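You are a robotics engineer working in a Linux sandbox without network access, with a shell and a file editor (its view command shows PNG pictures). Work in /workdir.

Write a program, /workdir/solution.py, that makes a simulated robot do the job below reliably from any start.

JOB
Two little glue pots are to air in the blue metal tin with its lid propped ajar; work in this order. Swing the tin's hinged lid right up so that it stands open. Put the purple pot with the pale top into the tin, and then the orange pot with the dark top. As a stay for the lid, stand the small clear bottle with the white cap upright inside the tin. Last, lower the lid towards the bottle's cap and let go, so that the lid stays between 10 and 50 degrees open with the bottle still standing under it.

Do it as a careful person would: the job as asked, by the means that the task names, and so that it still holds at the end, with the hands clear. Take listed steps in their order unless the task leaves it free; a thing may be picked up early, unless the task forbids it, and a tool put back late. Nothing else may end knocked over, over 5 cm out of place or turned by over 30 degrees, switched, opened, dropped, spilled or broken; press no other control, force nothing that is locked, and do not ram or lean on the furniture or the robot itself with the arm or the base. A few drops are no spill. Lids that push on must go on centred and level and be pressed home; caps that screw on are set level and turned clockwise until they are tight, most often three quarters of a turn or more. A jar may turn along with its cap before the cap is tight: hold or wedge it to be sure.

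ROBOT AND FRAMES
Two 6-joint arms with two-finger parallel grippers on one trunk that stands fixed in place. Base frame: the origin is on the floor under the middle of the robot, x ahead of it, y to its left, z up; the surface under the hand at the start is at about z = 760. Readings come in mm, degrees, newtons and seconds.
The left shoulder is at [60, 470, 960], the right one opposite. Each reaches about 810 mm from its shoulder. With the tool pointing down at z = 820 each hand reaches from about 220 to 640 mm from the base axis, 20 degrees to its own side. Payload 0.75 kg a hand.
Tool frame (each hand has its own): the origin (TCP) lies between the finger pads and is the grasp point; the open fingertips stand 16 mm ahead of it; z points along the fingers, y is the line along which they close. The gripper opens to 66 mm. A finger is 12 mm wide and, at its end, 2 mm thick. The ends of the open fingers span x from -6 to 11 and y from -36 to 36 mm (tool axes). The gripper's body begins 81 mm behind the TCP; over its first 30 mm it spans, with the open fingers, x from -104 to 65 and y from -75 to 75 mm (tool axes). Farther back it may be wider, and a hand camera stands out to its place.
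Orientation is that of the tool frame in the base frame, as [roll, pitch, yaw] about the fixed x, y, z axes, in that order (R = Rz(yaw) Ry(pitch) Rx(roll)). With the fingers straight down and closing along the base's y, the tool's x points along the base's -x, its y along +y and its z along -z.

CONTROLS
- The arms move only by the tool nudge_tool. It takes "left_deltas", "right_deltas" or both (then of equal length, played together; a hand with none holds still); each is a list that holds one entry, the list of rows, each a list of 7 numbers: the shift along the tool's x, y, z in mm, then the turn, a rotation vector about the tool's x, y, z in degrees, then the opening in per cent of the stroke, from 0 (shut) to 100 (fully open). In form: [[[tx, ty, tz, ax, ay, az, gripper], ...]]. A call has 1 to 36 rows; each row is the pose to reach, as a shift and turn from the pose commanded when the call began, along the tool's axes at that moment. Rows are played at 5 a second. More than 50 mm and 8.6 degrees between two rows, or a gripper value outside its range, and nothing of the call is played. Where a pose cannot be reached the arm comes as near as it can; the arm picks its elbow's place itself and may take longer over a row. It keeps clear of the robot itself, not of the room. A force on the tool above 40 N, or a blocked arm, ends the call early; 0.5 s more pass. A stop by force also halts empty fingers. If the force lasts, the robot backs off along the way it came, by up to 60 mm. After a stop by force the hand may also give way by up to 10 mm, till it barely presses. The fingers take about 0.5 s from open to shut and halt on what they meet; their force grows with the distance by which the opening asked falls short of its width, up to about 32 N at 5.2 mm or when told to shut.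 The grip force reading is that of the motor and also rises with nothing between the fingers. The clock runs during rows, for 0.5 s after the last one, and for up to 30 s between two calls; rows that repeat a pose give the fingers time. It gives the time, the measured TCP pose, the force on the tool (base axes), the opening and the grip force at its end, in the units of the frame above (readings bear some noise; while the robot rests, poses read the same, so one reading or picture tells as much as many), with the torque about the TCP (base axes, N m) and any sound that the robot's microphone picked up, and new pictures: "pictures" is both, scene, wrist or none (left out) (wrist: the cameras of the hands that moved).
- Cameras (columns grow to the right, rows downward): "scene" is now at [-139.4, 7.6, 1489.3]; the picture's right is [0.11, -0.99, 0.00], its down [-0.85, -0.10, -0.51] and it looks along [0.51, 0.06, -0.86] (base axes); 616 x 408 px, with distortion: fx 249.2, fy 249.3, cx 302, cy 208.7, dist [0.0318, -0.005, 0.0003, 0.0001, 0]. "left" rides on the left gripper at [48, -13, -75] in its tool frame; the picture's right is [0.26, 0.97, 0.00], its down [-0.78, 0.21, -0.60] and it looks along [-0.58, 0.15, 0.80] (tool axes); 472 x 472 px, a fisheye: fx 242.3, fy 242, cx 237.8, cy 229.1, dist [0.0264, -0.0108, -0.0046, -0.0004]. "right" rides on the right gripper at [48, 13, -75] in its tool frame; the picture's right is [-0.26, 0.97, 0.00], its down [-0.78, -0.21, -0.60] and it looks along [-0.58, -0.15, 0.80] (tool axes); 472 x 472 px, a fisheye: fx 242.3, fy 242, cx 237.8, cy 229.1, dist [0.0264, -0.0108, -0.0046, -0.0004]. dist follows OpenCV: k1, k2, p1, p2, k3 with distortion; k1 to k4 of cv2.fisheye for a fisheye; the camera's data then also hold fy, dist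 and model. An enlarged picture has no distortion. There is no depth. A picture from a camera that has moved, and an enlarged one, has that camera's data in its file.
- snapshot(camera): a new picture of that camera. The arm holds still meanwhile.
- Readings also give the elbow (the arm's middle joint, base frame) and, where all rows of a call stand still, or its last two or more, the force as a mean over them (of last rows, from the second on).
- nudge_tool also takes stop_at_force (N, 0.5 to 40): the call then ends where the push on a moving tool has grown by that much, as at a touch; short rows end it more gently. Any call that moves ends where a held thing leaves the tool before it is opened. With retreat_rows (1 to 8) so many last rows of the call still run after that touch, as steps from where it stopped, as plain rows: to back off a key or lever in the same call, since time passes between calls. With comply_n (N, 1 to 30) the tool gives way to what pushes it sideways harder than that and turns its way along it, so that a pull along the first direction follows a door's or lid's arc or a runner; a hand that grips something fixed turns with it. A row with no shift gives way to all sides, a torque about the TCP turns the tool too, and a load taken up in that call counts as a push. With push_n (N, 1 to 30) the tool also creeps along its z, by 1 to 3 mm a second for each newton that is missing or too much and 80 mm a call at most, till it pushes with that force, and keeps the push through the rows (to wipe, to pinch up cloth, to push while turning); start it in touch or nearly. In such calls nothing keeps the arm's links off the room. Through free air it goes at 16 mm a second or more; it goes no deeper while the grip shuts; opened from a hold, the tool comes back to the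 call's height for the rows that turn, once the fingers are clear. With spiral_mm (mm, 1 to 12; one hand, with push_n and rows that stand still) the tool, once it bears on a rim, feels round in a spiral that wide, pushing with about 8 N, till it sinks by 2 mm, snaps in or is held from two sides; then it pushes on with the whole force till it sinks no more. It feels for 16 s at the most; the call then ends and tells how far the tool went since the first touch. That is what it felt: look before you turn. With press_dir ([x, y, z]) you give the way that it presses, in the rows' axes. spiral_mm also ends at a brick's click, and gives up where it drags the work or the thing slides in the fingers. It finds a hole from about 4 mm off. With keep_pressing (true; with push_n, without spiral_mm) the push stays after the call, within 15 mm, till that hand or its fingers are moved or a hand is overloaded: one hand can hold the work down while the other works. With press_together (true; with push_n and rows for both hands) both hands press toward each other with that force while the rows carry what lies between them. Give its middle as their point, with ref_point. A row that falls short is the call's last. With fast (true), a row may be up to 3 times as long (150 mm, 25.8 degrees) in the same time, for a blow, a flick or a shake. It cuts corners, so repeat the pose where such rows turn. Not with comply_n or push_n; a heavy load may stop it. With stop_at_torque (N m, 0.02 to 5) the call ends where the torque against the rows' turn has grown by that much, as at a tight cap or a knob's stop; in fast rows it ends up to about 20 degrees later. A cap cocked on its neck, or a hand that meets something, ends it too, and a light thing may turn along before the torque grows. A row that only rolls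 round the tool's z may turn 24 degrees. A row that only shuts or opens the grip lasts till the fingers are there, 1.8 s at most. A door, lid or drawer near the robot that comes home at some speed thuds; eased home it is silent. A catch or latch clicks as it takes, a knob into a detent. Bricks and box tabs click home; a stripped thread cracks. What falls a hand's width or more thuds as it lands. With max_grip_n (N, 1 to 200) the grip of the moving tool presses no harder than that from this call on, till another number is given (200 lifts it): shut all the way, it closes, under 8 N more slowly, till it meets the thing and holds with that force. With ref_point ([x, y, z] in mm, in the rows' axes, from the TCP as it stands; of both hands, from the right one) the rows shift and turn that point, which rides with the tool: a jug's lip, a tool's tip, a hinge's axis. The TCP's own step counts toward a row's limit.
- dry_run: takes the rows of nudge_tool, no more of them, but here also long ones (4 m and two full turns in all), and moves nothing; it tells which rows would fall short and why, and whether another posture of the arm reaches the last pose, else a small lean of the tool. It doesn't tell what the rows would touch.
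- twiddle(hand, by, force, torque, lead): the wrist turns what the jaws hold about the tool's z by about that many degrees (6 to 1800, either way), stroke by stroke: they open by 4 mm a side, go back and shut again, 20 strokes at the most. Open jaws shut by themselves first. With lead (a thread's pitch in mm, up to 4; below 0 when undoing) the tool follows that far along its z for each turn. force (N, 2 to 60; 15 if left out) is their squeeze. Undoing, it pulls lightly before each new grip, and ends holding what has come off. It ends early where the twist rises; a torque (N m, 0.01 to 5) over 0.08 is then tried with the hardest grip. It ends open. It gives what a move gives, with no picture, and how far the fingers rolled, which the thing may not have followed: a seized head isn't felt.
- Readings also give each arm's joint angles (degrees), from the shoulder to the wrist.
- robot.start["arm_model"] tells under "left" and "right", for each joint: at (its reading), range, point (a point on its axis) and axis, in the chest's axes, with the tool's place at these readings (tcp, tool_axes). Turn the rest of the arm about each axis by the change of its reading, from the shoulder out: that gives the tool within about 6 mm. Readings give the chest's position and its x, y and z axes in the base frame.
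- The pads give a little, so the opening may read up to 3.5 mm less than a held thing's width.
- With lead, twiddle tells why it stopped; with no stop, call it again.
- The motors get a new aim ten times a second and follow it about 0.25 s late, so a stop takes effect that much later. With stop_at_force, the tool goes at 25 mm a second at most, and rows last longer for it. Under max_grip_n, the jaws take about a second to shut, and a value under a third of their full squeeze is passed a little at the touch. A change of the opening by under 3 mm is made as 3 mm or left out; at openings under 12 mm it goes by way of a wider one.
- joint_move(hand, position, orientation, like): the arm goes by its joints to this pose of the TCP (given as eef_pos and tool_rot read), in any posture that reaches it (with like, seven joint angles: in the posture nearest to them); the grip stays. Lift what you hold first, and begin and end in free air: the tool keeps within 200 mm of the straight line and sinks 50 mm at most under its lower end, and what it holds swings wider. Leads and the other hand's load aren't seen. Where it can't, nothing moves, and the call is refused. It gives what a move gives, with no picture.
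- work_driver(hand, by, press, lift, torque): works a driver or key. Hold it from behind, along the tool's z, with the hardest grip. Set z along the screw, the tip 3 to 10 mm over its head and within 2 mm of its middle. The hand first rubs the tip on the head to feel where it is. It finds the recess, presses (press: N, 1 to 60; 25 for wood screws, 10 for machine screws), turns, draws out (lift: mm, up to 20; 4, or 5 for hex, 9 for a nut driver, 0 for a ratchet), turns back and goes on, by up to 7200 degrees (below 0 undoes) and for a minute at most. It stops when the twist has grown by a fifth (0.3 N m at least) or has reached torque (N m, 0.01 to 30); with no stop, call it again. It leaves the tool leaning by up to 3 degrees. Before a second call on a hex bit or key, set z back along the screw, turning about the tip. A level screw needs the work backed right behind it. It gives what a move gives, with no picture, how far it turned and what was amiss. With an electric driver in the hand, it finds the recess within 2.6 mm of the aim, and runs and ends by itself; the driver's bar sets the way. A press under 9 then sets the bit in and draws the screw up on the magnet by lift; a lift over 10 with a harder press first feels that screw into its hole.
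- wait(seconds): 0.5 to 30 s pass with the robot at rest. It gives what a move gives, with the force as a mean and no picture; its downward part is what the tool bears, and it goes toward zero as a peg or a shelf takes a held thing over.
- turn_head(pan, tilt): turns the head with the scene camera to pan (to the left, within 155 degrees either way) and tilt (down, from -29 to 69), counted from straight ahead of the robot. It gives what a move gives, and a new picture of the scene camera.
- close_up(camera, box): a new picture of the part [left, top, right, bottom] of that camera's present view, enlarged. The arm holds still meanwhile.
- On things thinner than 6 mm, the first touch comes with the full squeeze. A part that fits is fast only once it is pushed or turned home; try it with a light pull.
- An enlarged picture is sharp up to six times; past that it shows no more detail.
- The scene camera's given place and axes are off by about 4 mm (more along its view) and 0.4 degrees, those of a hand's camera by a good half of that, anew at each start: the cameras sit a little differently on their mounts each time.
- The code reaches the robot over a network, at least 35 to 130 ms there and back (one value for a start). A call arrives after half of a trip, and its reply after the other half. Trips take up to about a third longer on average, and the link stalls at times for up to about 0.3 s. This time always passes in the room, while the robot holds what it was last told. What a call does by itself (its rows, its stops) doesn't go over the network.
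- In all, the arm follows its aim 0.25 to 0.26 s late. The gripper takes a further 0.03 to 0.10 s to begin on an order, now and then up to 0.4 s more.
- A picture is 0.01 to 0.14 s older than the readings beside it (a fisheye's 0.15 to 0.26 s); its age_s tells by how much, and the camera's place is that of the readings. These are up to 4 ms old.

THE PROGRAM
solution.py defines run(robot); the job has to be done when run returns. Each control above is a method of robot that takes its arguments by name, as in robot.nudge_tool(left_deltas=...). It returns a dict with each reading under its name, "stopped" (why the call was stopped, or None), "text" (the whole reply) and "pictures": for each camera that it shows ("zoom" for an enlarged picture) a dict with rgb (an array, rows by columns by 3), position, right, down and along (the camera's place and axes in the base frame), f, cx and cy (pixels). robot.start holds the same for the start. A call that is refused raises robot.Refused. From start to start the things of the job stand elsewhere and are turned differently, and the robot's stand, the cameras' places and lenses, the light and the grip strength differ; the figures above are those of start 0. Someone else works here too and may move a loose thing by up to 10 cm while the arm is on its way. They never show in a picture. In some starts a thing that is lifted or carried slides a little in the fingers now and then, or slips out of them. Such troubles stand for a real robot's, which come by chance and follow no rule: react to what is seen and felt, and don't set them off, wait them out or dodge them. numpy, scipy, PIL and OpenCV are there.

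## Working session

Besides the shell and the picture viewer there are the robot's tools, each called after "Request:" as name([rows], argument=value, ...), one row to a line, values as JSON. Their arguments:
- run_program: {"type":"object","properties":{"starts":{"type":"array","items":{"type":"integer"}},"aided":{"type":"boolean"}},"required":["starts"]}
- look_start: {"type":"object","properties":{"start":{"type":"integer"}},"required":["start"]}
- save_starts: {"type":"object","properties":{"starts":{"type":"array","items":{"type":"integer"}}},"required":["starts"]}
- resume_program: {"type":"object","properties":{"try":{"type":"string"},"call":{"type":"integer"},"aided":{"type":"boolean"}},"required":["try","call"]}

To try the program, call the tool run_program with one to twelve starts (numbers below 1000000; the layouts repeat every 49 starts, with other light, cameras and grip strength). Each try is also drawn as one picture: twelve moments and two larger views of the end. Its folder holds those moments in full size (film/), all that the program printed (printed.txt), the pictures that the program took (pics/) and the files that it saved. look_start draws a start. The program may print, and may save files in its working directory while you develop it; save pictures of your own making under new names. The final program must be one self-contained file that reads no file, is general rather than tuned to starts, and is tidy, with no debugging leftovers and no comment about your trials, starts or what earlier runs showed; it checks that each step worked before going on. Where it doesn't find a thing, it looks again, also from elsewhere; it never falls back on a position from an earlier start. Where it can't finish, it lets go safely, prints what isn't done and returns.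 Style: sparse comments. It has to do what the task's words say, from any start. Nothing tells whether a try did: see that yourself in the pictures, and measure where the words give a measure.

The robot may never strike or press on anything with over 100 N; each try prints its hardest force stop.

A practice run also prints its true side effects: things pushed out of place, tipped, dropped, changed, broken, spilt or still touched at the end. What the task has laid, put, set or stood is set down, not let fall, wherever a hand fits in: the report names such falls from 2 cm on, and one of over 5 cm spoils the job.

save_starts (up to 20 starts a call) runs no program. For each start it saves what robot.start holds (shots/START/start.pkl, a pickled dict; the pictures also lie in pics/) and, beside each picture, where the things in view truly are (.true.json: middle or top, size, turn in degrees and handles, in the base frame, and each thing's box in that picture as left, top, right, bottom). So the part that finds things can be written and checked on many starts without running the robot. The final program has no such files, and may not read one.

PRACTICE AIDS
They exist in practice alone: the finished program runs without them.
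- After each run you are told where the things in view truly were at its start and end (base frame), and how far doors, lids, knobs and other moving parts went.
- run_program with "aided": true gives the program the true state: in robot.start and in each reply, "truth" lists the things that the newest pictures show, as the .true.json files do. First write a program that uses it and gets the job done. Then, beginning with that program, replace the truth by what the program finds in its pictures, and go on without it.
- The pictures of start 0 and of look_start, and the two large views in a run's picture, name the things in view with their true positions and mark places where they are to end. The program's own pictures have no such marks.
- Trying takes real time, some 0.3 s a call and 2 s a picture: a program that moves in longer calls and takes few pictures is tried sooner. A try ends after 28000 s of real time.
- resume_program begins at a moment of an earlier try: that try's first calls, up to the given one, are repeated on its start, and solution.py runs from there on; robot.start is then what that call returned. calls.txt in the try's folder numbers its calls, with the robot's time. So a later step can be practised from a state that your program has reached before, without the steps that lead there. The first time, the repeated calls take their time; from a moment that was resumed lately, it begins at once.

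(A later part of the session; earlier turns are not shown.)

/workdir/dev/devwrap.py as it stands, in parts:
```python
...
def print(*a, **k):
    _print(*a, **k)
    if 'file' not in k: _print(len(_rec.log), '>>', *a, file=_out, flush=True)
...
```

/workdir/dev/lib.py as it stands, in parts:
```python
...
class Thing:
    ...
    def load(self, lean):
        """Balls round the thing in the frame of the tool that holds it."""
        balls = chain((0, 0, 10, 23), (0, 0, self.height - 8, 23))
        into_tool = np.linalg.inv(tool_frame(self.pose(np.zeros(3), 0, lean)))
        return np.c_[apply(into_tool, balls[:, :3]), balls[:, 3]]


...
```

```bash
cd /workdir/dev && cat p2_view.py
```

```text
class View:
    """A picture with its lens and the camera's frame in the world."""

    def __init__(self, picture, frame=None):
        self.rgb = np.asarray(picture["rgb"], np.float32)
        axes = np.column_stack([picture["right"], picture["down"], picture["along"]])
        given = rigid(Rotation.from_matrix(axes).as_matrix(), picture["position"])
        self.frame = given if frame is None else frame
        self.focal = np.array([picture["f"], picture.get("fy", picture["f"])], float)
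        self.centre = np.array([picture["cx"], picture["cy"]], float)
        self.model, self.k = picture.get("model"), picture.get("dist")
        self.clear = np.zeros(self.rgb.shape[:2], np.float32)
        self.clear[2:-2, 2:-2] = 1

    @property
    def eye(self):
        return self.frame[:3, 3]

    def project(self, points):
        d = (np.asarray(points, float) - self.eye) @ self.frame[:3, :3]
        if self.model == "fisheye":
            r = np.hypot(d[..., 0], d[..., 1]) + 1e-9
            t = np.arctan2(r, d[..., 2])
            bent = np.where(t < 1.0, t * np.polyval([*self.k[3::-1], 1], t * t), 3 * t)
            xy = d[..., :2] * (bent / r)[..., None]
        else:
            xy = d[..., :2] / np.maximum(d[..., 2:], 1e-3)
            if self.model:
                r2 = np.minimum((xy**2).sum(-1, keepdims=True), 4)
                xy = xy * (1 + r2 * (self.k[0] + r2 * self.k[1]))
        return xy * self.focal + self.centre

    def pixels_per_mm(self, points):
        return self.focal[0] / norm(np.asarray(points) - self.eye)

    def sees(self, points):
        return sample(self.clear, self.project(points)) > 0.99

    def hide(self, points, grow=7):
        """Leave out the part of the picture that a convex body covers."""
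        uv = np.clip(self.project(points), -20000, 20000).astype(np.int32)
        hull = cv2.convexHull(uv)
        cv2.fillConvexPoly(self.clear, hull, 0)
        cv2.polylines(self.clear, [hull], True, 0, grow)

    def from_above(self, xs, ys, z):
        """The picture laid onto a level plane, indexed [x, y], and where that is valid."""
        uv = self.project(grid(xs, ys, [z]).reshape(len(xs), len(ys), 3))
        return sample(self.rgb, uv), sample(self.clear, uv) > 0.99


def sample(image, uv):
    flat = np.clip(uv, -1e4, 1e4).reshape(-1, 2).astype(np.float32)
    count, width = len(flat), 1024
    flat = np.pad(flat, ((0, width - count % width), (0, 0))).reshape(-1, width, 2)
    values = cv2.remap(image, flat, None, cv2.INTER_LINEAR)
    return values.reshape(-1, *image.shape[2:])[:count].reshape(uv.shape[:-1] + image.shape[2:])


def blur(image, sigma):
    return cv2.GaussianBlur(image, (0, 0), sigma)


def peak_offset(before, at, after):
    return np.clip(0.5 * (after - before) / np.maximum(2 * at - before - after, 1e-9), -1, 1)


class BenchMap:
    """The grain of the wooden bench at 1 mm a pixel, against which cameras are located."""
    XS, YS = np.arange(200.0, 510), np.arange(-640.0, 640)

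    def __init__(self, views):
        self.camera = views[0].frame
        layers = [self.grain(view, self.YS) for view in views]
        cover = sum(mask for _, mask in layers)
        self.texture = sum(texture for texture, _ in layers) / np.maximum(cover, 1)
        self.wood = np.minimum(cover, 1)

    def grain(self, view, ys):
        rgb, valid = view.from_above(self.XS, ys, BENCH_Z)
        red, _, blue = np.moveaxis(blur(rgb, 1), -1, 0)
        wood = valid & (red > 1.04 * blue) & (red < 2.4 * blue) & (red > 40)
        mask = cv2.erode(wood.astype(np.float32), np.ones((5, 5)))
        light = np.log(rgb.mean(2) + 5) * mask
        fine, broad = (blur(light, s) / (blur(mask, s) + 1e-4) for s in (1, 6))
        return np.clip(fine - broad, -0.06, 0.06) * mask, mask

    def is_bare(self, points):
        return sample(blur(self.wood, 18), (points[:, :2] - [self.XS[0], self.YS[0]])[:, ::-1]) > 0.9

    def matches(self, view, search, half):
        """Pairs of bench points: where a patch seems to be, and where the map has it."""
        reach = min(1.9 * (view.eye[2] - BENCH_Z) + 60, 1100)
        first, last = np.searchsorted(self.YS, view.eye[1] + np.array([-reach, reach]))
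        if last - first < 4 * half:
            return np.zeros((2, 0, 3))
        texture, mask = self.grain(view, self.YS[first:last])
        pairs = []
        for i, j in grid(np.arange(half, len(self.XS) - half, 14), np.arange(first + half, last - half, 14)):
            seems = np.array([self.XS[i], self.YS[j], BENCH_Z])
            own = np.s_[i - half:i + half + 1, j - first - half:j - first + half + 1]
            if norm(seems - view.eye) > reach or mask[own].mean() < 0.85:
                continue
            if self.wood[i - half:i + half + 1, j - half:j + half + 1].mean() < 0.6:
                continue
            a, b = max(0, i - half - search), max(0, j - half - search)
            area = self.texture[a:i + half + search + 1, b:j + half + search + 1]
            score = cv2.matchTemplate(area, texture[own], cv2.TM_CCOEFF_NORMED)
            _, best, _, (v, u) = cv2.minMaxLoc(score)
            if best > 0.45 and 0 < u < score.shape[0] - 1 and 0 < v < score.shape[1] - 1:
                x = self.XS[a + half + u] + peak_offset(*score[u - 1:u + 2, v])
                y = self.YS[b + half + v] + peak_offset(*score[u, v - 1:v + 2])
                pairs.append((seems, (x, y, BENCH_Z)))
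        return np.reshape(pairs, (-1, 2, 3)).swapaxes(0, 1)

    def locate(self, view, search):
        """Gives rays in the camera's axes and the bench points they meet, or None if the grain is not found."""
        view = copy(view)
        for radius, half in ((search, 20), (8, 16), (4, 14)):
            seems, truly = self.matches(view, radius, half)
            if len(seems) < 20:
                return None
            frame, rays = view.frame, (seems - view.eye) @ view.frame[:3, :3]
            x = np.zeros(6)
            for scale in (radius / 3, radius / 8, 0):
                fit = least_squares(lambda x: (on_bench(frame @ from_twist(x), rays) - truly[:, :2]).ravel(),
                                    x, loss="cauchy", f_scale=max(scale, 0.6))
                x = fit.x
            view.frame = frame @ from_twist(x)
        good = norm(fit.fun.reshape(-1, 2)) < 1.2
        if good.sum() < 20 or good.mean() < 0.7:
            return None
        some = np.flatnonzero(good)[np.linspace(0, good.sum() - 1, min(good.sum(), 40)).astype(int)]
        return rays[some], truly[some]


def on_bench(camera, rays):
    d, eye = rays @ camera[:3, :3].T, camera[:3, 3]
    return eye[:2] + d[:, :2] * (BENCH_Z - eye[2]) / d[:, 2:]


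def edge_normals(view, points, tangents):
    uv = view.project(points)
    along = view.project(points + 0.5 * tangents) - uv
    return uv, along[..., ::-1] * [1, -1] / (norm(along)[..., None] + 1e-9)


def fit_edges(view, model, start, slack, reaches, image=None):
    """Move a model's outline onto the picture's edges.

    model(x) gives outline points and tangents; it is shown the first x, too, to settle which are visible.
    Gives x and, for each point, whether it is in view and whether it has found an edge.
    """
    image = blur(np.sqrt(view.rgb) if image is None else image, 0.7).reshape(*view.clear.shape, -1)
    x = start = np.array(start, float)
    for reach in reaches:
        outline = model(x)
        points, tangents = outline(x)
        uv, normal = edge_normals(view, points, tangents)
        scale = view.pixels_per_mm(points)
        span = np.maximum(reach * scale, 2.0)
        steps = span[:, None] * np.linspace(-1, 1, 8 * int(span.max(initial=2) / 2) + 1)
        probes = uv[:, None] + steps[..., None] * normal[:, None]
        across = normal[:, None] * 0.75
        strength = norm(sum(sample(image, probes + side + across) - sample(image, probes + side - across)
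                            for side in np.multiply.outer([-2, 0, 2], across[..., ::-1] * [1, -1]))
                        .reshape(*steps.shape, -1)) / 3
        in_view = (sample(view.clear, probes) > 0.99).all(1)
        best = (strength * (1 - 0.5 * (steps / span[:, None]) ** 2)).argmax(1)
        rows, k = np.arange(len(uv)), np.clip(best, 1, steps.shape[1] - 2)
        offset = steps[rows, k] + peak_offset(*(strength[rows, k + d] for d in (-1, 0, 1))) * np.diff(steps)[:, 0]
        found = in_view & (best == k) & (strength[rows, k] > 0.3)
        edge = uv + offset[:, None] * normal
        weight = found * np.minimum(strength[rows, k], 1)

        def misses(x):
            return ((view.project(outline(x)[0]) - edge) * normal).sum(1)

        for _ in range(3):
            robust = weight / np.hypot(1, misses(x) / np.maximum(span / 3, 0.8))
            x = least_squares(lambda x: np.r_[misses(x) * robust, (x - start) / slack], x, max_nfev=8).x
    return x, in_view, found & (np.abs(misses(x)) < np.maximum(1.2 * scale, 1.2))


def line_points(a, b, spacing, trim=2.0):
    a, b = np.array(a, float), np.array(b, float)
    length = norm(b - a)
    t = np.linspace(trim, length - trim, max(2, round(length / spacing)))
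    return np.stack([a + np.outer(t, b - a) / length, np.tile((b - a) / length, (len(t), 1))])


def box_outline(box, eye, spacing):
    """Points and tangents on the silhouette of a box, seen from eye in the box's own frame."""
    facing = np.array([eye < box[0], eye > box[1]])
    parts = [np.zeros((2, 0, 3))]
    for axis in range(3):
        i, j = (axis + 1) % 3, (axis + 2) % 3
        for a, b in grid([0, 1], [0, 1]):
            if facing[a, i] != facing[b, j] and box[1, axis] - box[0, axis] > 8:
                ends = box.copy()
                ends[:, i], ends[:, j] = box[a, i], box[b, j]
                parts.append(line_points(*ends, spacing))
    return np.concatenate(parts, 1)


def behind_box(box, eye, points):
    with np.errstate(divide="ignore", invalid="ignore"):
        t = (box[:, None] - eye) / (points - eye)
    enter, leave = t.min(0).max(1), t.max(0).min(1)
    return (enter < leave) & (leave > 0) & (enter < 1 - 1 / norm(points - eye))


def tin_outline(tin, eye):
    """The edges that show from eye: a function of the tin's state, and each point's part."""
    body, lid = tin.body(), tin.lid()
    body_eye, lid_eye = (apply(np.linalg.inv(T), [eye])[0] for T in (body, lid))
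    parts = {"lid": box_outline(LID_BOX, lid_eye, 7), "tab": box_outline(TAB_BOX, lid_eye, 2.5)}
    parts["tab"] = parts["tab"][:, parts["tab"][0, :, 1] > TAB_BOX[0, 1] + 1]
    if lid_eye[2] > 0.2 * norm(lid_eye):
        parts["label"] = box_outline(LABEL_BOX, lid_eye, 5)
    walls = []
    for axis, sign in grid([0, 1], [-1, 1]):
        ends = np.array([-TIN_HALF + 10, TIN_HALF - 10])
        ends[:, axis] = sign * TIN_HALF[axis]
        if sign * body_eye[axis] > TIN_HALF[axis] + 15:
            walls.append(line_points(*np.c_[ends, [BENCH_Z + 1] * 2], 14))
        if tin.angle > 8:
            walls.append(line_points(*np.c_[ends, [TIN_RIM_Z] * 2], 7))
    if walls:
        parts["body"] = np.concatenate(walls, 1)
    names = np.concatenate([[name] * part.shape[1] for name, part in parts.items()])
    local = np.concatenate(list(parts.values()), 1)

    def outline(state):
        frames = np.where((names == "body")[:, None, None], state.body(), state.lid())
        points, tangents = (frames[:, :3, :3] @ local[..., None])[..., 0]
        return points + frames[:, :3, 3], tangents

    world = outline(tin)[0]
    in_lid, in_body = (apply(np.linalg.inv(T), world) for T in (lid, body))
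    hidden = behind_box(LID_BOX + [[0, 0, 0.8], [0, 0, -0.8]], lid_eye, in_lid) & (names != "lid")
    hidden |= behind_box(TAB_BOX + [[-1], [1]], lid_eye, in_lid) & (names != "tab")
    hidden |= behind_box(TIN_BOX + [[1], [-1]], body_eye, in_body)
    names, local = names[~hidden], local[:, ~hidden]
    return outline, names


def fit_tin(view, tin, pivot, slack, reaches):
    """Refine a tin, which may also seem to lie higher and be tipped about a pivot.

    Gives the tin, its seeming rise and, for each part in view, the share of its outline that was found.
    """
    names = []

    def model(x):
        outline, names[:] = tin_outline(Tin(*x[:4]), view.eye)

        def tipped(x):
            points, tangents = outline(Tin(*x[:4]))
            return apply(from_twist(np.r_[0, 0, x[4:], 0]), points - pivot) + pivot, tangents
        return tipped

    x, in_view, found = fit_edges(view, model, [*astuple(tin), 0, 0, 0], np.array(slack), reaches)
    parts = {str(name): in_view & (np.array(names) == name) for name in set(names)} | {"all": in_view}
    return Tin(*x[:4].tolist()), x[4], {name: float(found[part].mean()) for name, part in parts.items() if part.sum() >= 8}


def fit_distant_tin(view, guess):
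    """Refine a rough guess. Gives the tin and a score up to 1."""
    middle = np.array([guess.x, guess.y, TIN_RIM_Z])
    tin, rise, shares = fit_tin(view, guess, middle, [20, 20, 10, 10 if guess.angle else 0.01, 5, 0.2, 0.2], (14, 8, 4, 2))
    x, y, _ = [tin.x, tin.y, 0] - rise * (middle - view.eye) / (middle - view.eye)[2]
    angle = tin.angle if tin.is_ajar() else LID_OPEN * (tin.angle > 90)
    return Tin(x, y, tin.yaw, angle), min(shares.get("all", 0), shares.get("tab", 1) + 0.3)


def blueness(rgb):
    red, green, blue = np.moveaxis(rgb + 8, -1, 0)
    return np.clip((np.log(blue / red) - 0.25) / 0.25, 0, 1) * (green > 0.95 * red)


def shut_tin_guesses(view, count=3):
    """Places where a blue rectangle of the lid's size, with a label in its middle, lies; each both ways round."""
    step = 4.0
    xs, ys = np.arange(120, 800, step), np.arange(-720, 720, step)
    rgb, _ = view.from_above(xs, ys, HINGE_Z + LID_BOX[1, 2])
    light = np.log(rgb[..., 2] + 20)
    blue = blueness(rgb) * np.exp(-blur(np.abs(light - blur(light, 1.5)), 1) / 0.1)
    blue *= np.clip(rgb[..., 2] / np.percentile(rgb[..., 2], 60), 0, 1)
    offsets = grid(*[np.arange(-42, 43) * step] * 2).reshape(85, 85, 2)
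    yaws, scores = np.arange(0, 180, 4.0), []
    for yaw in yaws:
        local = np.abs(Tin(0, 0, yaw).local(offsets))
        out = (local - TIN_HALF).max(-1)
        label = (local < (LABEL_BOX[1, :2] - LABEL_BOX[0, :2]) / 2).all(-1)
        zones = ((out < -16) & ~label, 0.6), ((out < 0) & (out >= -16), 0.8), ((out >= 0) & (out < 16), -0.8), (label, -0.4)
        scores.append(cv2.filter2D(blue.astype(np.float32), -1, sum(w * z / z.sum() for z, w in zones)))
    scores, guesses = np.array(scores), []
    scores[:, (xs < 260) | (xs > 640)] = -9
    for _ in range(count):
        k, i, j = np.unravel_index(scores.argmax(), scores.shape)
        guesses.append([Tin(xs[i], ys[j], yaws[k]), Tin(xs[i], ys[j], yaws[k] - 180)])
        scores[:, max(0, i - 12):i + 12, max(0, j - 12):j + 12] = -9
    return guesses


def shifted_tin_guesses(view, tin, count=4):
    """Places near a tin's last one where its outline lies on edges."""
    image = blur(np.log(view.rgb + 20), 1)
    slopes = [np.clip(cv2.Sobel(image, -1, *d) / 0.3, -1, 1) for d in ((1, 0), (0, 1))]
    spread = 3 * view.pixels_per_mm([tin.x, tin.y, TIN_RIM_Z])
    edges = [blur(norm(np.cos(a) * slopes[0] + np.sin(a) * slopes[1]).astype(np.float32), spread)
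             for a in np.arange(8) * np.pi / 8]
    edges = np.array(edges) - np.mean(edges, 0)
    outline, _ = tin_outline(tin, view.eye)
    shifts, guesses = grid(*[np.arange(-114.0, 115, 6)] * 2, [0]), []
    for yaw in tin.yaw + np.arange(-30, 31, 3):
        points, tangents = outline(replace(tin, yaw=yaw))
        sector = np.round(bearing(edge_normals(view, points, tangents)[1]) / 22.5).astype(int) % 8
        u, v = np.moveaxis(np.clip(view.project(points + shifts[:, None]), 0, np.array(image.shape[1::-1]) - 1).astype(int), -1, 0)
        score = edges[sector, v, u].mean(1)
        dx, dy, _ = shifts[score.argmax()]
        guesses.append((score.max(), Tin(tin.x + dx, tin.y + dy, yaw, tin.angle)))
    return [guess for _, guess in sorted(guesses, key=lambda pair: -pair[0])[:count]]


def find_tops(view, thing, low, high, floor_z):
    """Places within a rectangle where the thing's round top shows: (score, foot), the best first."""
    logs = np.log(view.rgb + 10)
    hue = (logs.min(2) if thing.rim_hue is None else logs @ thing.rim_hue).astype(np.float32)
    border, r = 25, thing.top_radius
    xs, ys = (np.arange(a - border, b + border + 0.5) for a, b in zip(low, high))
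    points = grid(xs, ys, [floor_z + thing.height]).reshape(len(xs), len(ys), 3)
    hue = blur(hue, max(0.3, 0.35 * view.pixels_per_mm(points[::10, ::10]).max()))
    flat = np.where(view.sees(points), sample(hue, view.project(points)), np.float32("nan"))

    def at(radius, direction):
        dx, dy = radius * direction[:2] + border
        size = len(ys) - 2 * border, len(xs) - 2 * border
        return cv2.warpAffine(flat, np.array([[1, 0, -dy], [0, 1, -dx]]), size)

    total, count = 0, 0
    for d in turn(2, np.arange(0, 360, 15))[..., 0]:
        if thing.rim_hue is None:
            contrast = (np.minimum(at(r - 1.3, d), at(r - 7, d)) - at(r + 1.3, d)) / 0.15
        else:
            rim = at(r + 0.8, d)
            contrast = np.minimum(rim - np.maximum(at(r - 2, d), at(r - 8, d)), 2 * (rim - at(r + 6, d) + 0.03)) / 0.1
        total, count = total + np.tanh(np.nan_to_num(contrast)), count + np.isfinite(contrast)
    score, found = total / np.maximum(count, 16), []
    smooth = np.pad(blur(score, 1.0), 1, "edge")
    while len(found) < 3 and score.max() > 0.25:
        i, j = np.unravel_index(np.where(score > 0.25, smooth[1:-1, 1:-1], -1).argmax(), score.shape)
        offset = peak_offset(*smooth[i:i + 3, j + 1]), peak_offset(*smooth[i + 1, j:j + 3])
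        found.append((float(score[i, j]), np.r_[np.add(low, (i, j)) + offset, floor_z]))
        score[max(0, i - 20):i + 20, max(0, j - 20):j + 20] = 0
    return sorted(found, key=lambda hit: -hit[0])


def bottle_outline(eye):
    """Points and tangents on the bottle's edges that show from eye, all in the bottle's own frame."""
    outward = turn(2, np.arange(0, 360, 10))[..., 0]
    parts = []
    for radius, low, high in BOTTLE_PARTS:
        facing = outward @ eye > radius
        arcs = [(low, facing | (eye[2] < low))] + [(high, facing | (eye[2] > high))] * (radius < THING_RADIUS)
        for height, shows in arcs:
            parts.append(np.stack([(radius - 0.3) * outward + [0, 0, height], outward @ turn(2, 90).T])[:, shows])
        if norm(eye[:2]) > 2 * radius:
            for side in (-1, 1):
                edge = radius * turn(2, bearing(eye) + side * np.degrees(np.arccos(radius / norm(eye[:2]))))[:, 0]
                parts.append(line_points(edge + [0, 0, low], edge + [0, 0, high], 2.5))
    return np.concatenate(parts, 1)


def fit_bottle(view, frame, slack, reaches):
    """Refine the bottle's frame; slack is a twist in its own axes. Gives it and the share of edges found."""
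    def model(x):
        points, tangents = bottle_outline(apply(np.linalg.inv(frame @ from_twist(x)), [view.eye])[0])
        return lambda x: (apply(frame @ from_twist(x), points), tangents @ (frame @ from_twist(x))[:3, :3].T)

    x, in_view, found = fit_edges(view, model, np.zeros(6), np.array(slack), reaches)
    return frame @ from_twist(x), found.sum() / max(in_view.sum(), 0.5 * len(found))
```

```bash
cd /workdir/dev && cat p4_plan.py; cat devwrap.py; cat dev.sh mk.sh; cat f1.py; cat show.py
```

```text
def chain(a, b):
    """Balls (x, y, z, radius) that fill a tapering rod."""
    a, b = np.array(a, float), np.array(b, float)
    length, along, balls = norm(b[:3] - a[:3]), 0.0, [a]
    while along < length:
        along += max(balls[-1][3], 3.5)
        balls.append(a + (b - a) * min(along / length, 1))
    return np.array(balls)


@cache
def hand_balls(side, opening):
    """Balls round the hand in the tool's frame, with room for error."""
    camera_y = 15 if side == "right" else -15
    parts = [[(56, camera_y, -82, 20), (35, camera_y, -85, 18), (-85, 0, -118, 39), (-50, 0, -115, 32)],
             chain((-13, -60, -93, 23), (-13, 60, -93, 23)), chain((19, -60, -93, 23), (19, 60, -93, 23)),
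             chain((0, 0, -125, 40), (0, 0, -HAND_LENGTH, 42))]
    for sign in (-1, 1):
        tip, root = sign * (opening / 2 + 1), sign * (opening / 2 + 11.5)
        parts += [chain((-0.3, tip, 14.5, 2), (-7, root, -42, 14)), chain((6.9, tip, 14.5, 2), (12, root, -42, 14)),
                  [(20, root, -46, 15), (-14, root, -56, 16), (3, root, -68, 27)]]
    return np.concatenate(parts)


def solid(frame, low, high, rounding=0.0):
    """A box, grown sideways by rounding: its inverse frame, middle, half size and rounding."""
    low, high = np.array(low, float), np.array(high, float)
    return np.linalg.inv(frame), (low + high) / 2, (high - low) / 2, rounding


def distance_to(points, middle, half, rounding):
    q = np.abs(points - middle) - half
    flat = np.hypot(np.maximum(q[..., 0], 0), np.maximum(q[..., 1], 0)) - rounding
    flat += np.minimum(np.maximum(q[..., 0], q[..., 1]), 0)
    return np.hypot(np.maximum(flat, 0), np.maximum(q[..., 2], 0)) + np.minimum(np.maximum(flat, q[..., 2]), 0)


def room_solids(middle, back):
    """The bench, the robot's deck, and what stands behind the work, which lies about y = middle up to x = back."""
    far = 3000
    boxes = [((-far, -far, 0), (far, far, BENCH_Z)), ((-far, -far, 0), (150, far, BENCH_Z + 80)),
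             ((back, -far, 0), (far, far, BENCH_Z + 40)), ((660, -far, 0), (far, far, BENCH_Z + 130)),
             ((max(back, 545), -far, 0), (far, middle - 290, far)), ((back, middle + 170, 0), (far, far, BENCH_Z + 80))]
    return [solid(np.eye(4), *box) for box in boxes]


def wall_solids(tin):
    walls = []
    for axis, side in grid([0, 1], [0, 1]):
        box = TIN_BOX.copy()
        box[1 - side, axis] = box[side, axis] + (2 - 4 * side)
        walls.append(solid(tin.body(), *box))
    return walls


def lid_solids(tin, angle=None):
    return [solid(tin.lid(angle), *box) for box in (LID_BOX, TAB_BOX)]


def risks(hand, poses, opening, solids, load=None, least_radius=0.0):
    """For each pose, how near it comes to things and to the arm's limits; infinite where it will not do."""
    shape, poses = np.shape(poses)[:-1], np.reshape(poses, (-1, 6))
    joints, elbow, wrist = hand.posture(poses)
    slack, span = np.minimum(joints - JOINT_RANGE[0], JOINT_RANGE[1] - joints), norm(wrist - hand.shoulder)
    risk = np.exp(-np.maximum(slack, 0) / 6).sum(1) + (np.maximum(span - EASY_REACH, 0) / 12) ** 2
    risk[(slack < 0).any(1) | (span > REACH)] = np.inf
    some = np.flatnonzero(np.isfinite(risk))
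    balls = hand_balls(hand.side, round(opening))
    balls = balls if load is None else np.concatenate([balls, load])
    shares, thickness = np.transpose(FOREARM_BALLS)
    arm = wrist[some, None] + shares[:, None] * (elbow - wrist)[some, None]
    points = np.concatenate([apply(tool_frame(poses[some]), balls[:, :3]), arm], 1)
    radii = np.maximum(np.r_[balls[:, 3], thickness], least_radius)
    for into, *size in solids:
        gaps = distance_to(apply(into if into.ndim == 2 else into[some], points), *size) - radii
        clear = gaps.min(1) > 0
        near = (np.maximum(gaps, 0) / np.clip(radii / 2 + 3, 4, 12)).min(1)
        risk[some] += np.where(clear, 3 * np.exp(-near), np.inf)
        some, points = some[clear], points[clear]
    return risk.reshape(shape)


def route(hand, start, goal, opening, solids, load=None):
    """Corners of a clear path from start to goal, and its toll. A load keeps its lean and stays low."""
    def risk(poses):
        return risks(hand, poses, opening, solids, load, TRAVEL_RADIUS)

    path = unwound(hand.shoulder, [start, goal])
    straight = risk(polyline(path, 15))
    if straight.max() < min(max(straight[0], straight[-1]) + 0.5, 20):
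        return path, norm((path[1] - path[0]) * POSE_SCALE) * (1 + 1.5 * straight.mean())
    random, rounds = np.random.default_rng(0), 0
    for attempt in range(8):
        spread = np.array([90, 90, 70, 40, 25 * (load is None), 0]) * (0.4 if rounds else 1 + attempt / 5)
        count = 250 if rounds else 700 * (1 + attempt)
        line = polyline(path, 10)
        nodes = line[random.integers(len(line), size=count)] + spread * random.random((count, 1)) * random.normal(size=(count, 6))
        nodes = np.concatenate([path, nodes[risk(nodes) < 8]])
        near = cKDTree(nodes * POSE_SCALE).query(nodes * POSE_SCALE, min(9, len(nodes)))[1]
        pairs = np.r_[np.c_[np.repeat(near[:, 0], near.shape[1]), near.ravel()], grid(*[np.arange(len(path))] * 2)]
        a, b = np.unique(np.sort(pairs[pairs[:, 0] != pairs[:, 1]]), axis=0).T
        lengths = norm((nodes[b] - nodes[a]) * POSE_SCALE)
        counts = (lengths // 18 + 1).astype(int)
        edge = np.repeat(np.arange(len(a)), counts)
        share = (np.arange(len(edge)) - (np.cumsum(counts) - counts)[edge] + 0.5) / counts[edge]
        poses = nodes[a[edge]] + share[:, None] * (nodes[b] - nodes[a])[edge]
        toll = 1 + 1.5 * risk(poses) + (load is not None) * np.maximum(poses[:, 2] - path[[0, -1], 2].max(), 0) / 30
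        cost = np.bincount(edge, toll) * lengths / counts + 5
        free = np.isfinite(cost)
        graph = csr_matrix((cost[free], (a[free], b[free])), shape=(len(nodes),) * 2)
        total, before = dijkstra(graph, False, len(path) - 1, return_predecessors=True)
        if np.isfinite(total[0]):
            order = [0]
            while before[order[-1]] >= 0:
                order.append(before[order[-1]])
            path, least, rounds = nodes[order], total[0], rounds + 1
        if rounds == 3 or (attempt == 2 and not rounds):
            break
    if not rounds:
        raise Trouble(f"no clear way for the {hand.side} hand")
    return path, least


def unwound(shoulder, poses):
    """The same poses with headings that do not wind the wrist up between them."""
    poses = np.array(poses, float)
    outward = bearing(poses[..., :3] - shoulder)
    poses[..., 3] = outward + wrap(poses[..., 3] - outward)
    return poses


def polyline(corners, spacing):
    """Poses after the first corner, through the others, about so many millimetres apart."""
    steps = np.diff(corners, axis=0)
    along = np.r_[0, np.cumsum(np.maximum(norm(steps[:, :3]), norm(steps[:, 3:]) * 3) + 1e-6)]
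    at = np.linspace(0, along[-1], int(along[-1] / spacing) + 2)[1:]
    return np.transpose([np.interp(at, along, column) for column in np.transpose(corners)])


@dataclass
class Swing:
    """A way of moving the lid with the fingertips at the sides of its tab, about which they pivot."""
    hand: Hand
    flip: int
    tilt: float
    angles: np.ndarray = None
    leans: np.ndarray = None
    cost: float = np.inf

    def pinch(self):
        """The point of the tool that goes to the tab."""
        return TIP - [0, 0, 5 + abs(self.tilt) / 4]

    def angle(self, tin):
        """The lid's angle at which the hand now is."""
        point = apply(self.hand.frame(), [self.pinch()])[0]
        return float(bearing(np.array([HINGE_Y - tin.local(point[:2])[1], point[2] - HINGE_Z])))

    def pose(self, tin, angle, lean=None, out=0.0):
        if lean is None:
            order = np.argsort(self.angles)
            lean = np.interp(angle, self.angles[order], self.leans[order])
        at = apply(tin.lid(angle), (TAB_PINCH + np.multiply.outer(out, [0, 1, 0]))[..., None, :])[..., 0, :]
        return pose_with(self.pinch(), at, tin.yaw + 90 * self.flip, self.flip * lean, self.tilt)

    def way_in(self, tin, angle, lean=None):
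        """From the pose for looking at the tab to the pose for pinching it."""
        beside = self.pose(tin, angle, lean, out=10)
        return np.array([backed(beside, TAB_VIEW), backed(beside, TAB_VIEW / 2), beside, self.pose(tin, angle, lean)])

    def arc(self, tin, end, rise):
        """From where the hand is to an angle. Near the top it bears inwards: a pull would lift and drag the tin."""
        start = self.angle(tin)
        angles = np.linspace(start, end, int(abs(end - start) / 2) + 2)
        inwards = 2 * np.clip(np.minimum(np.abs(angles - start) / 5, (angles - 30) / 30), 0, 1)
        poses = self.pose(tin, angles, out=-inwards)
        poses[:, 2] += np.linspace(rise, 0, len(poses))
        return poses[1:]

    def plan(self, tin, end, solids):
        """Choose the lean at each angle so that the arm stays clear and moves smoothly."""
        angles = np.linspace(tin.angle, end, int(abs(end - tin.angle) / 5) + 2)
        leans = np.arange(-84.0, 100, 4)
        angle, lean = grid(angles, leans).T
        poses, askew = self.pose(tin, angle, lean), np.abs(lean + angle - 90)
        solids = solids + wall_solids(tin)

        def plate(angle):
            return [solid(tin.lid(angle), LID_BOX[0], LID_BOX[1] - [0, 5, 0])]

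        cost = risks(self.hand, poses, TAB_WIDTH, solids + plate(angle)) + (np.maximum(askew - 60, 0) / 35) ** 2
        cost = np.where(askew > 128, np.inf, cost).reshape(len(angles), -1)
        for k in (0, -1):
            cost[k] += 3 * risks(self.hand, self.way_in(tin, angles[k], leans), FULL_OPENING, solids + plate(angles[k])).max(0)
        joints = self.hand.posture(poses)[0].reshape(len(angles), len(leans), 6)
        total, trail = cost[0], []
        for k in range(1, len(angles)):
            swept = np.abs(joints[k][:, None] - joints[k - 1]).max(-1)
            pivot = (leans[:, None] + angles[k]) - (leans + angles[k - 1])
            options = total + (swept / 14) ** 2 + (pivot / 14) ** 2 + np.where(swept > 28, np.inf, 0)
            trail.append(options.argmin(1))
            total = options.min(1) + cost[k]
        picks = [total.argmin()]
        for back in trail[::-1]:
            picks.append(back[picks[-1]])
        cost = total.min() / len(angles) + (self.tilt / 6) ** 2 + 0.2 * (self.flip * leans[picks].mean() < 0)
        return replace(self, angles=angles, leans=leans[picks[::-1]], cost=cost)


def plan_swings(hands, tin, end, solids):
    """All the ways there are of taking the lid to an angle, the best first."""
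    swings = []
    for hand in hands:
        away = np.sign(tin.local(hand.shoulder[:2])[0])
        swings += [Swing(hand, flip, tilt * away * flip).plan(tin, end, solids) for flip in (1, -1) for tilt in (0, 4, 8)]
    return sorted((swing for swing in swings if np.isfinite(swing.cost)), key=lambda swing: swing.cost)


@dataclass
class Stances:
    """Ways down to a grip on a thing, each with the thing's foot and a cost."""
    feet: np.ndarray
    ways: np.ndarray
    costs: np.ndarray

    def __getitem__(self, index):
        return Stances(self.feet[index], self.ways[index], self.costs[index])

    def leaning(self, lean):
        return self[self.ways[:, 0, 4] == lean]


def stances(hand, thing, feet, solids):
    in_tin = (feet[:, 2] > BENCH_Z).all()
    opening, rise = (RELEASE_OPENING, 85) if in_tin else (FULL_OPENING, 45 + thing.height / 4)
    index, heading, lean = grid(np.arange(len(feet)), np.arange(0, 360, 15), CARRY_LEANS).T
    feet = feet[index.astype(int)]
    poses = unwound(hand.shoulder, thing.pose(feet, heading, lean))
    risk = risks(hand, poses, opening, solids)
    feet, poses, risk = (part[np.isfinite(risk)] for part in (feet, poses, risk))
    awkward = (poses[:, 4] / 30) ** 2 + (hand.posture(poses)[0][:, 5] / 130) ** 2
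    near, options = shifted(poses, z=8), []
    for far in [shifted(near, z=rise)] + [backed(near, rise)] * (not in_tin):
        ways = np.stack([far, (2 * far + near) / 3, (far + 2 * near) / 3, near, poses], 1)
        worst = np.maximum(risks(hand, far, opening, solids, None, TRAVEL_RADIUS), risks(hand, ways[:, 1:3], opening, solids).max(1))
        options.append((feet, ways, np.maximum(risk, worst) + awkward))
    found = Stances(*map(np.concatenate, zip(*options)))
    return found[np.isfinite(found.costs)]


@dataclass
class Carry:
    hand: Hand
    take: Stances
    leave: Stances
    cost: float


def pair_up(hand, takes, leaves):
    """For each lean, the take and the leave that go best together."""
    carries = []
    for lean in CARRY_LEANS:
        a, b = takes.leaning(lean), leaves.leaning(lean)
        total = a.costs[:, None] + b.costs + (np.subtract.outer(a.ways[:, 0, 3], b.ways[:, 0, 3]) / 100) ** 2
        if np.isfinite(total).any():
            i, j = np.unravel_index(total.argmin(), total.shape)
            carries.append(Carry(hand, a[i], b[j], total[i, j]))
    return carries


def plan_carries(hands, thing, solids, tin_feet, bench_feet):
    """Ways of getting a thing into the tin, or else to a place from where it can be, the best first."""
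    takes = {hand: stances(hand, thing, thing.foot[None], solids) for hand in hands}
    leaves = {hand: stances(hand, thing, tin_feet, solids) for hand in hands}
    carries = [carry for hand in hands for carry in pair_up(hand, takes[hand], leaves[hand])]
    if min((carry.cost for carry in carries), default=np.inf) > 9:
        for foot in bench_feet:
            stops = {hand: stances(hand, thing, foot[None], solids) for hand in hands}
            onward = min((c.cost for hand in hands for c in pair_up(hand, stops[hand], leaves[hand])), default=np.inf)
            extra = onward + 3 + norm(foot - thing.foot) / 200
            carries += [replace(c, cost=c.cost + extra) for hand in hands for c in pair_up(hand, takes[hand], stops[hand])]
    return sorted((carry for carry in carries if np.isfinite(carry.cost)), key=lambda carry: carry.cost)


def viewpoint(hands, target, solids):
    """The hand and pose from which a place is best seen from above."""
    back, heading, lean = grid([170, 220, 270], np.arange(0, 360, 30), [-30, -10, 10, 30]).T
    options = []
    for hand in hands:
        poses = pose_with(np.c_[np.full(len(back), 10), 0 * back, back], target, heading, lean)
        eyes = (tool_frame(poses) @ hand.mount)[:, :3, 3]
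        cost = risks(hand, poses, FULL_OPENING, solids, None, 25) + norm(eyes[:, :2] - target[:2]) / 60 + back / 200
        options.append((cost.min(), hand, poses[cost.argmin()]))
    cost, hand, pose = min(options, key=lambda option: option[0])
    return (hand, pose) if np.isfinite(cost) else (None, None)




import pickle as _pickle, traceback as _tb
np.set_printoptions(precision=1, suppress=True, linewidth=200)
_real_run = run
_out = open('log.txt', 'w')
_rec = None
def _f(v):
    if isinstance(v, (float, np.floating)): return f'{v:.2f}'
    if isinstance(v, dict): return ' '.join(f'{k}={x:.2f}' for k, x in sorted(v.items()))
    if isinstance(v, Tin): return f'Tin({v.x:.1f},{v.y:.1f},{v.yaw:.1f},{v.angle:.1f})'
    return str(v).replace('\n', '')
def LOG(*a):
    print(len(_rec.log), *map(_f, a), file=_out, flush=True)
_print = print
def print(*a, **k):
    _print(*a, **k)
    if 'file' not in k: _print(len(_rec.log), '>>', *a, file=_out, flush=True)
class _Rec:
    def __init__(s, robot):
        s._r = robot; s.start = robot.start; s.Refused = robot.Refused; s.log = []; s.last = None
    def __getattr__(s, name):
        f = getattr(s._r, name)
        def call(**k):
            r = f(**k); s.log.append((name, k, r))
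            extra = [l for l in r.get('text', '').split('\n') if not l.startswith(('left_', 'right_', 'time_s', 'chest', 'head ')) and 'stops so far' not in l and 'times;' not in l and 'joints allow' not in l and 'taken' not in l and l.strip()]
            if extra: LOG('  #', name, extra)
            for t in r.get('truth') or []:
                if t['name'] in ('cash tin', 'cash tin lid', 'uv glue pot', 'frame glue pot', 'alcohol bottle'):
                    s.last = s.last or {}
                    v = (t.get('now'),) if t['name'] == 'cash tin lid' else (t['centre'], t['yaw'] if t['name'] == 'cash tin' else '', t.get('tilt'))
                    if s.last.get(t['name']) != v: LOG('  T', t['name'], *v)
                    s.last[t['name']] = v
            return r
        return call
def run(robot):
    global _rec
    _rec = _Rec(robot)
    try:
        _real_run(_rec)
    except Exception:
        _tb.print_exc(); _tb.print_exc(file=_out)
    _out.flush()
    _pickle.dump((robot.start, _rec.log), open('log.pkl', 'wb'))
#!/bin/bash
cd /workdir/dev; ./mk.sh; cat lib.py devwrap.py > ../solution.py; python -m pyflakes ../solution.py 2>/dev/null; python -m py_compile ../solution.py
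#!/bin/bash
# mk.sh: concatenate parts into lib.py (for offline use)
cd /workdir/dev; cat p[0-9]_*.py > lib.py
import sys,pickle,glob,numpy as np
from lib import *
np.set_printoptions(precision=2,suppress=True,linewidth=200)
def calls(run):
    """per side: list of (call no, rows of commanded joints, read joints, grip)"""
    st,log=pickle.load(open(f'/workdir/runs/{run}/log.pkl','rb'))
    out={}
    for side in ('right','left'):
        sh=np.round(np.add(st['chest position'],st['arm_model'][side]['point'][1]))
        rf=lambda r: rigid(Rotation.from_euler('xyz',r[side+'_tool_rot'],degrees=True).as_matrix(),r[side+'_eef_pos'])
        cmd=rf(st); L=[]
        for n,(name,k,r) in enumerate(log,1):
            if side+'_tool_rot' not in r: continue
            q=inverse(sh,rf(r))[0]
            if name=='joint_move' and k['hand']==side:
                cmd=rigid(Rotation.from_euler('xyz',k['orientation'],degrees=True).as_matrix(),k['position'])
                L.append((n,inverse(sh,cmd)[0][None],q,r[side+'_grip_width'],r[side+'_force']))
            elif name=='nudge_tool' and side+'_deltas' in k:
                d=np.array(k[side+'_deltas'][0]); Ts=np.array([cmd@from_twist(x) for x in d]); cmd=Ts[-1]
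                if r['stopped']: cmd=rf(r); L.append((n,None,q,0,0)); continue
                L.append((n,inverse(sh,Ts)[0],q,r[side+'_grip_width'],r[side+'_force']))
        out[side]=(sh,L)
    return out
def levers(sh,q):
    upper=turn(2,q[...,0])@turn(1,q[...,1]); el=upper@UPPER_ARM
    T=forward(np.zeros(3),q); tcp=T[...,:3,3]; wr=tcp-HAND_LENGTH*T[...,:3,2]
    out=turn(2,q[...,0])[...,0]
    h=(wr+tcp)/2
    d=lambda p:(p*out).sum(-1)
    return np.stack([d(el),d(wr)-d(el),d(h)-d(wr)],-1)
if __name__=='__main__':
    import plot
    R=[]
    for i,run in enumerate(sys.argv[1:]):
        row=[]
        for si,(side,(sh,L)) in enumerate(calls(run).items()):
            P=[];prev=None
            for n,rows,q,g,f in L:
                if rows is not None and prev is not None:
                    lv=levers(sh,q); P.append((lv[0]*1+0.6*lv[1]+0.3*lv[2],lv[1]+0.5*lv[2],*(rows[-1]-q),*(q-prev),g,n))
                prev=q
            P=np.array(P)
            for j,c in ((1,0),(2,1)):
                mv=np.abs(P[:,8+j])>0.05; g=P[:,14]
                S=[(P[m,c],P[m,2+j],col,r) for m,col,r in ((mv&(g>60),'b',3),(mv&(g<=60)&(g>45),'r',3),(mv&(g<=45),'g',3),(~mv,'k',1))]
                row.append(plot.panel(S,(-150,550) if j==1 else (100,450),(-2.5,2.5) if j==1 else (-1.5,1.5),f'{run} {side} q{j+1}',gx=100,gy=.5))
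        R.append(row)
    plot.save(R)
import sys,pickle,numpy as np; sys.path.insert(0,'/workdir')
from mont import mont
from PIL import Image
# show.py run call call ... (call numbers as in log.txt; nearest earlier picture)
st,log=pickle.load(open(f'/workdir/runs/{sys.argv[1]}/log.pkl','rb'))
ims=[];lab=[]
for a in sys.argv[2:]:
    i=int(a)-1
    while not log[i][2].get('pictures'): i-=1
    for k,p in log[i][2]['pictures'].items(): ims.append(np.asarray(p['rgb'],np.uint8)); lab.append(f'{i+1} {k}')
cols=min(len(ims),3 if max(i.shape[1] for i in ims)>500 else 4)
Image.fromarray(mont(ims,cols,min(1,1500/(cols*max(i.shape[1] for i in ims))),lab)).save('/workdir/pics/m1.png')
```

```bash
cd /workdir/dev && ls ../runs | tail -12; python - <<'E'
import pickle,numpy as np
from lib import *
np.set_printoptions(precision=1,suppress=True,linewidth=200)
st,log=pickle.load(open('/workdir/runs/015_start38/log.pkl','rb'))
for n in range(60,70):
    name,k,r=log[n-1]
    side='left' if 'left_deltas' in k else 'right'
    print(n,name,side,[ (kk,(np.array(v[0])[-1] if 'deltas' in kk else v)) for kk,v in k.items()], r.get(side+'_eef_pos'), r.get(side+'_tool_rot'), r.get('stopped'))
print(log[62][2]['text'])
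E
```

```text
011_start77
011_start88
011_start97
013_start3
014_start12
014_start14
014_start17
014_start20
014_start33
014_start8
015_start38
015_start6
60 nudge_tool right [('right_deltas', array([ 13.4,   2.5,  13.5,  -0.8,  -0.1,   0. , 100. ]))] [502.6, -175.7, 847.8] [-179.1, -2.4, -32.8] None
61 snapshot right [('camera', 'right')] None None None
62 nudge_tool right [('right_deltas', array([-13.7,  -2.9, -18.6,   2. ,   0.6,   0.2, 100. ]))] [491.4, -170.6, 847.5] [-178.8, -2.5, -32.7] None
63 nudge_tool right [('right_deltas', array([ 0.9,  1.5,  8.3, -0.7, -0.1, -0.3,  0. ])), ('max_grip_n', 15)] [491.9, -169.5, 849.6] [-178.7, -2.4, -32.9] stopped in row 6 (right hand): the held thing left the tool; the commanded pose is now the measured one
64 nudge_tool right [('right_deltas', array([  2.5,  -4.8, -16.3,   1.8,   0.7,   0.1, 100. ]))] [492.3, -169.5, 850.2] [-178.6, -2.5, -32.9] None
65 nudge_tool right [('right_deltas', array([ 12.4,   3.4,  13.4,  -1.4,  -0.4,  -0. , 100. ]))] [503.7, -175.1, 859.1] [-177.8, -3.0, -32.9] None
66 snapshot right [('camera', 'right')] None None None
67 nudge_tool right [('right_deltas', array([-13.2,  -4. , -18.7,   2. ,   0.6,   0. , 100. ]))] [494.4, -167.6, 857.2] [-177.8, -3.0, -32.8] None
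68 nudge_tool right [('right_deltas', array([ 2.1, -2.2, -2.2,  0.3,  0.4, -0.1,  0. ])), ('max_grip_n', 15)] [495.3, -166.7, 859.5] [-177.5, -3.3, -32.7] None
69 nudge_tool right [('right_deltas', array([  0.4,  -1.3,  -2.2,   0.3,   0.3,  -0.1, 100. ]))] [496.2, -166.3, 861.3] [-177.4, -3.4, -32.7] None
time_s: 131.8
left_eef_pos: [300.5, 513.8, 1105.6]
left_tool_rot: [-179.8, -0.1, 178.5]
left_force: [-2.2, -1.5, -2.7]
left_mean force: [-2.05, -0.71, -0.43]
left_wrist_torque: [0.0, -0.34, 0.02]
left_grip_width: 66.0
left_gripper_force: 0.1
left_joint angles: [-10.5, -21.0, 0.0, 102.6, 0.2, 98.6, -12.0]
left_elbow: [9.0, 461.0, 1261.1]
right_eef_pos: [491.9, -169.5, 849.6]
right_tool_rot: [-178.7, -2.4, -32.9]
right_force: [2.0, 1.7, 0.3]
right_mean force: [-7.05, -5.31, -1.94]
right_wrist_torque: [-0.11, -0.02, -0.01]
right_grip_width: 26.1
right_gripper_force: 0.0
right_joint angles: [35.5, 39.7, 0.0, 70.6, -1.9, 67.7, -110.9]
right_elbow: [252.9, -332.0, 1153.1]
right joints allow a turn about the tool's z of: [280.0, -60.0]
chest position: [-0.1, 0.1, 960.0]
chest axes: [[1.0, 0.0, 0.0], [0.0, 1.0, 0.0], [0.0, 0.0, 1.0]]
head pan, tilt: [0.1, 55.0]
stopped in row 6 (right hand): the held thing left the tool; the commanded pose is now the measured one
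```

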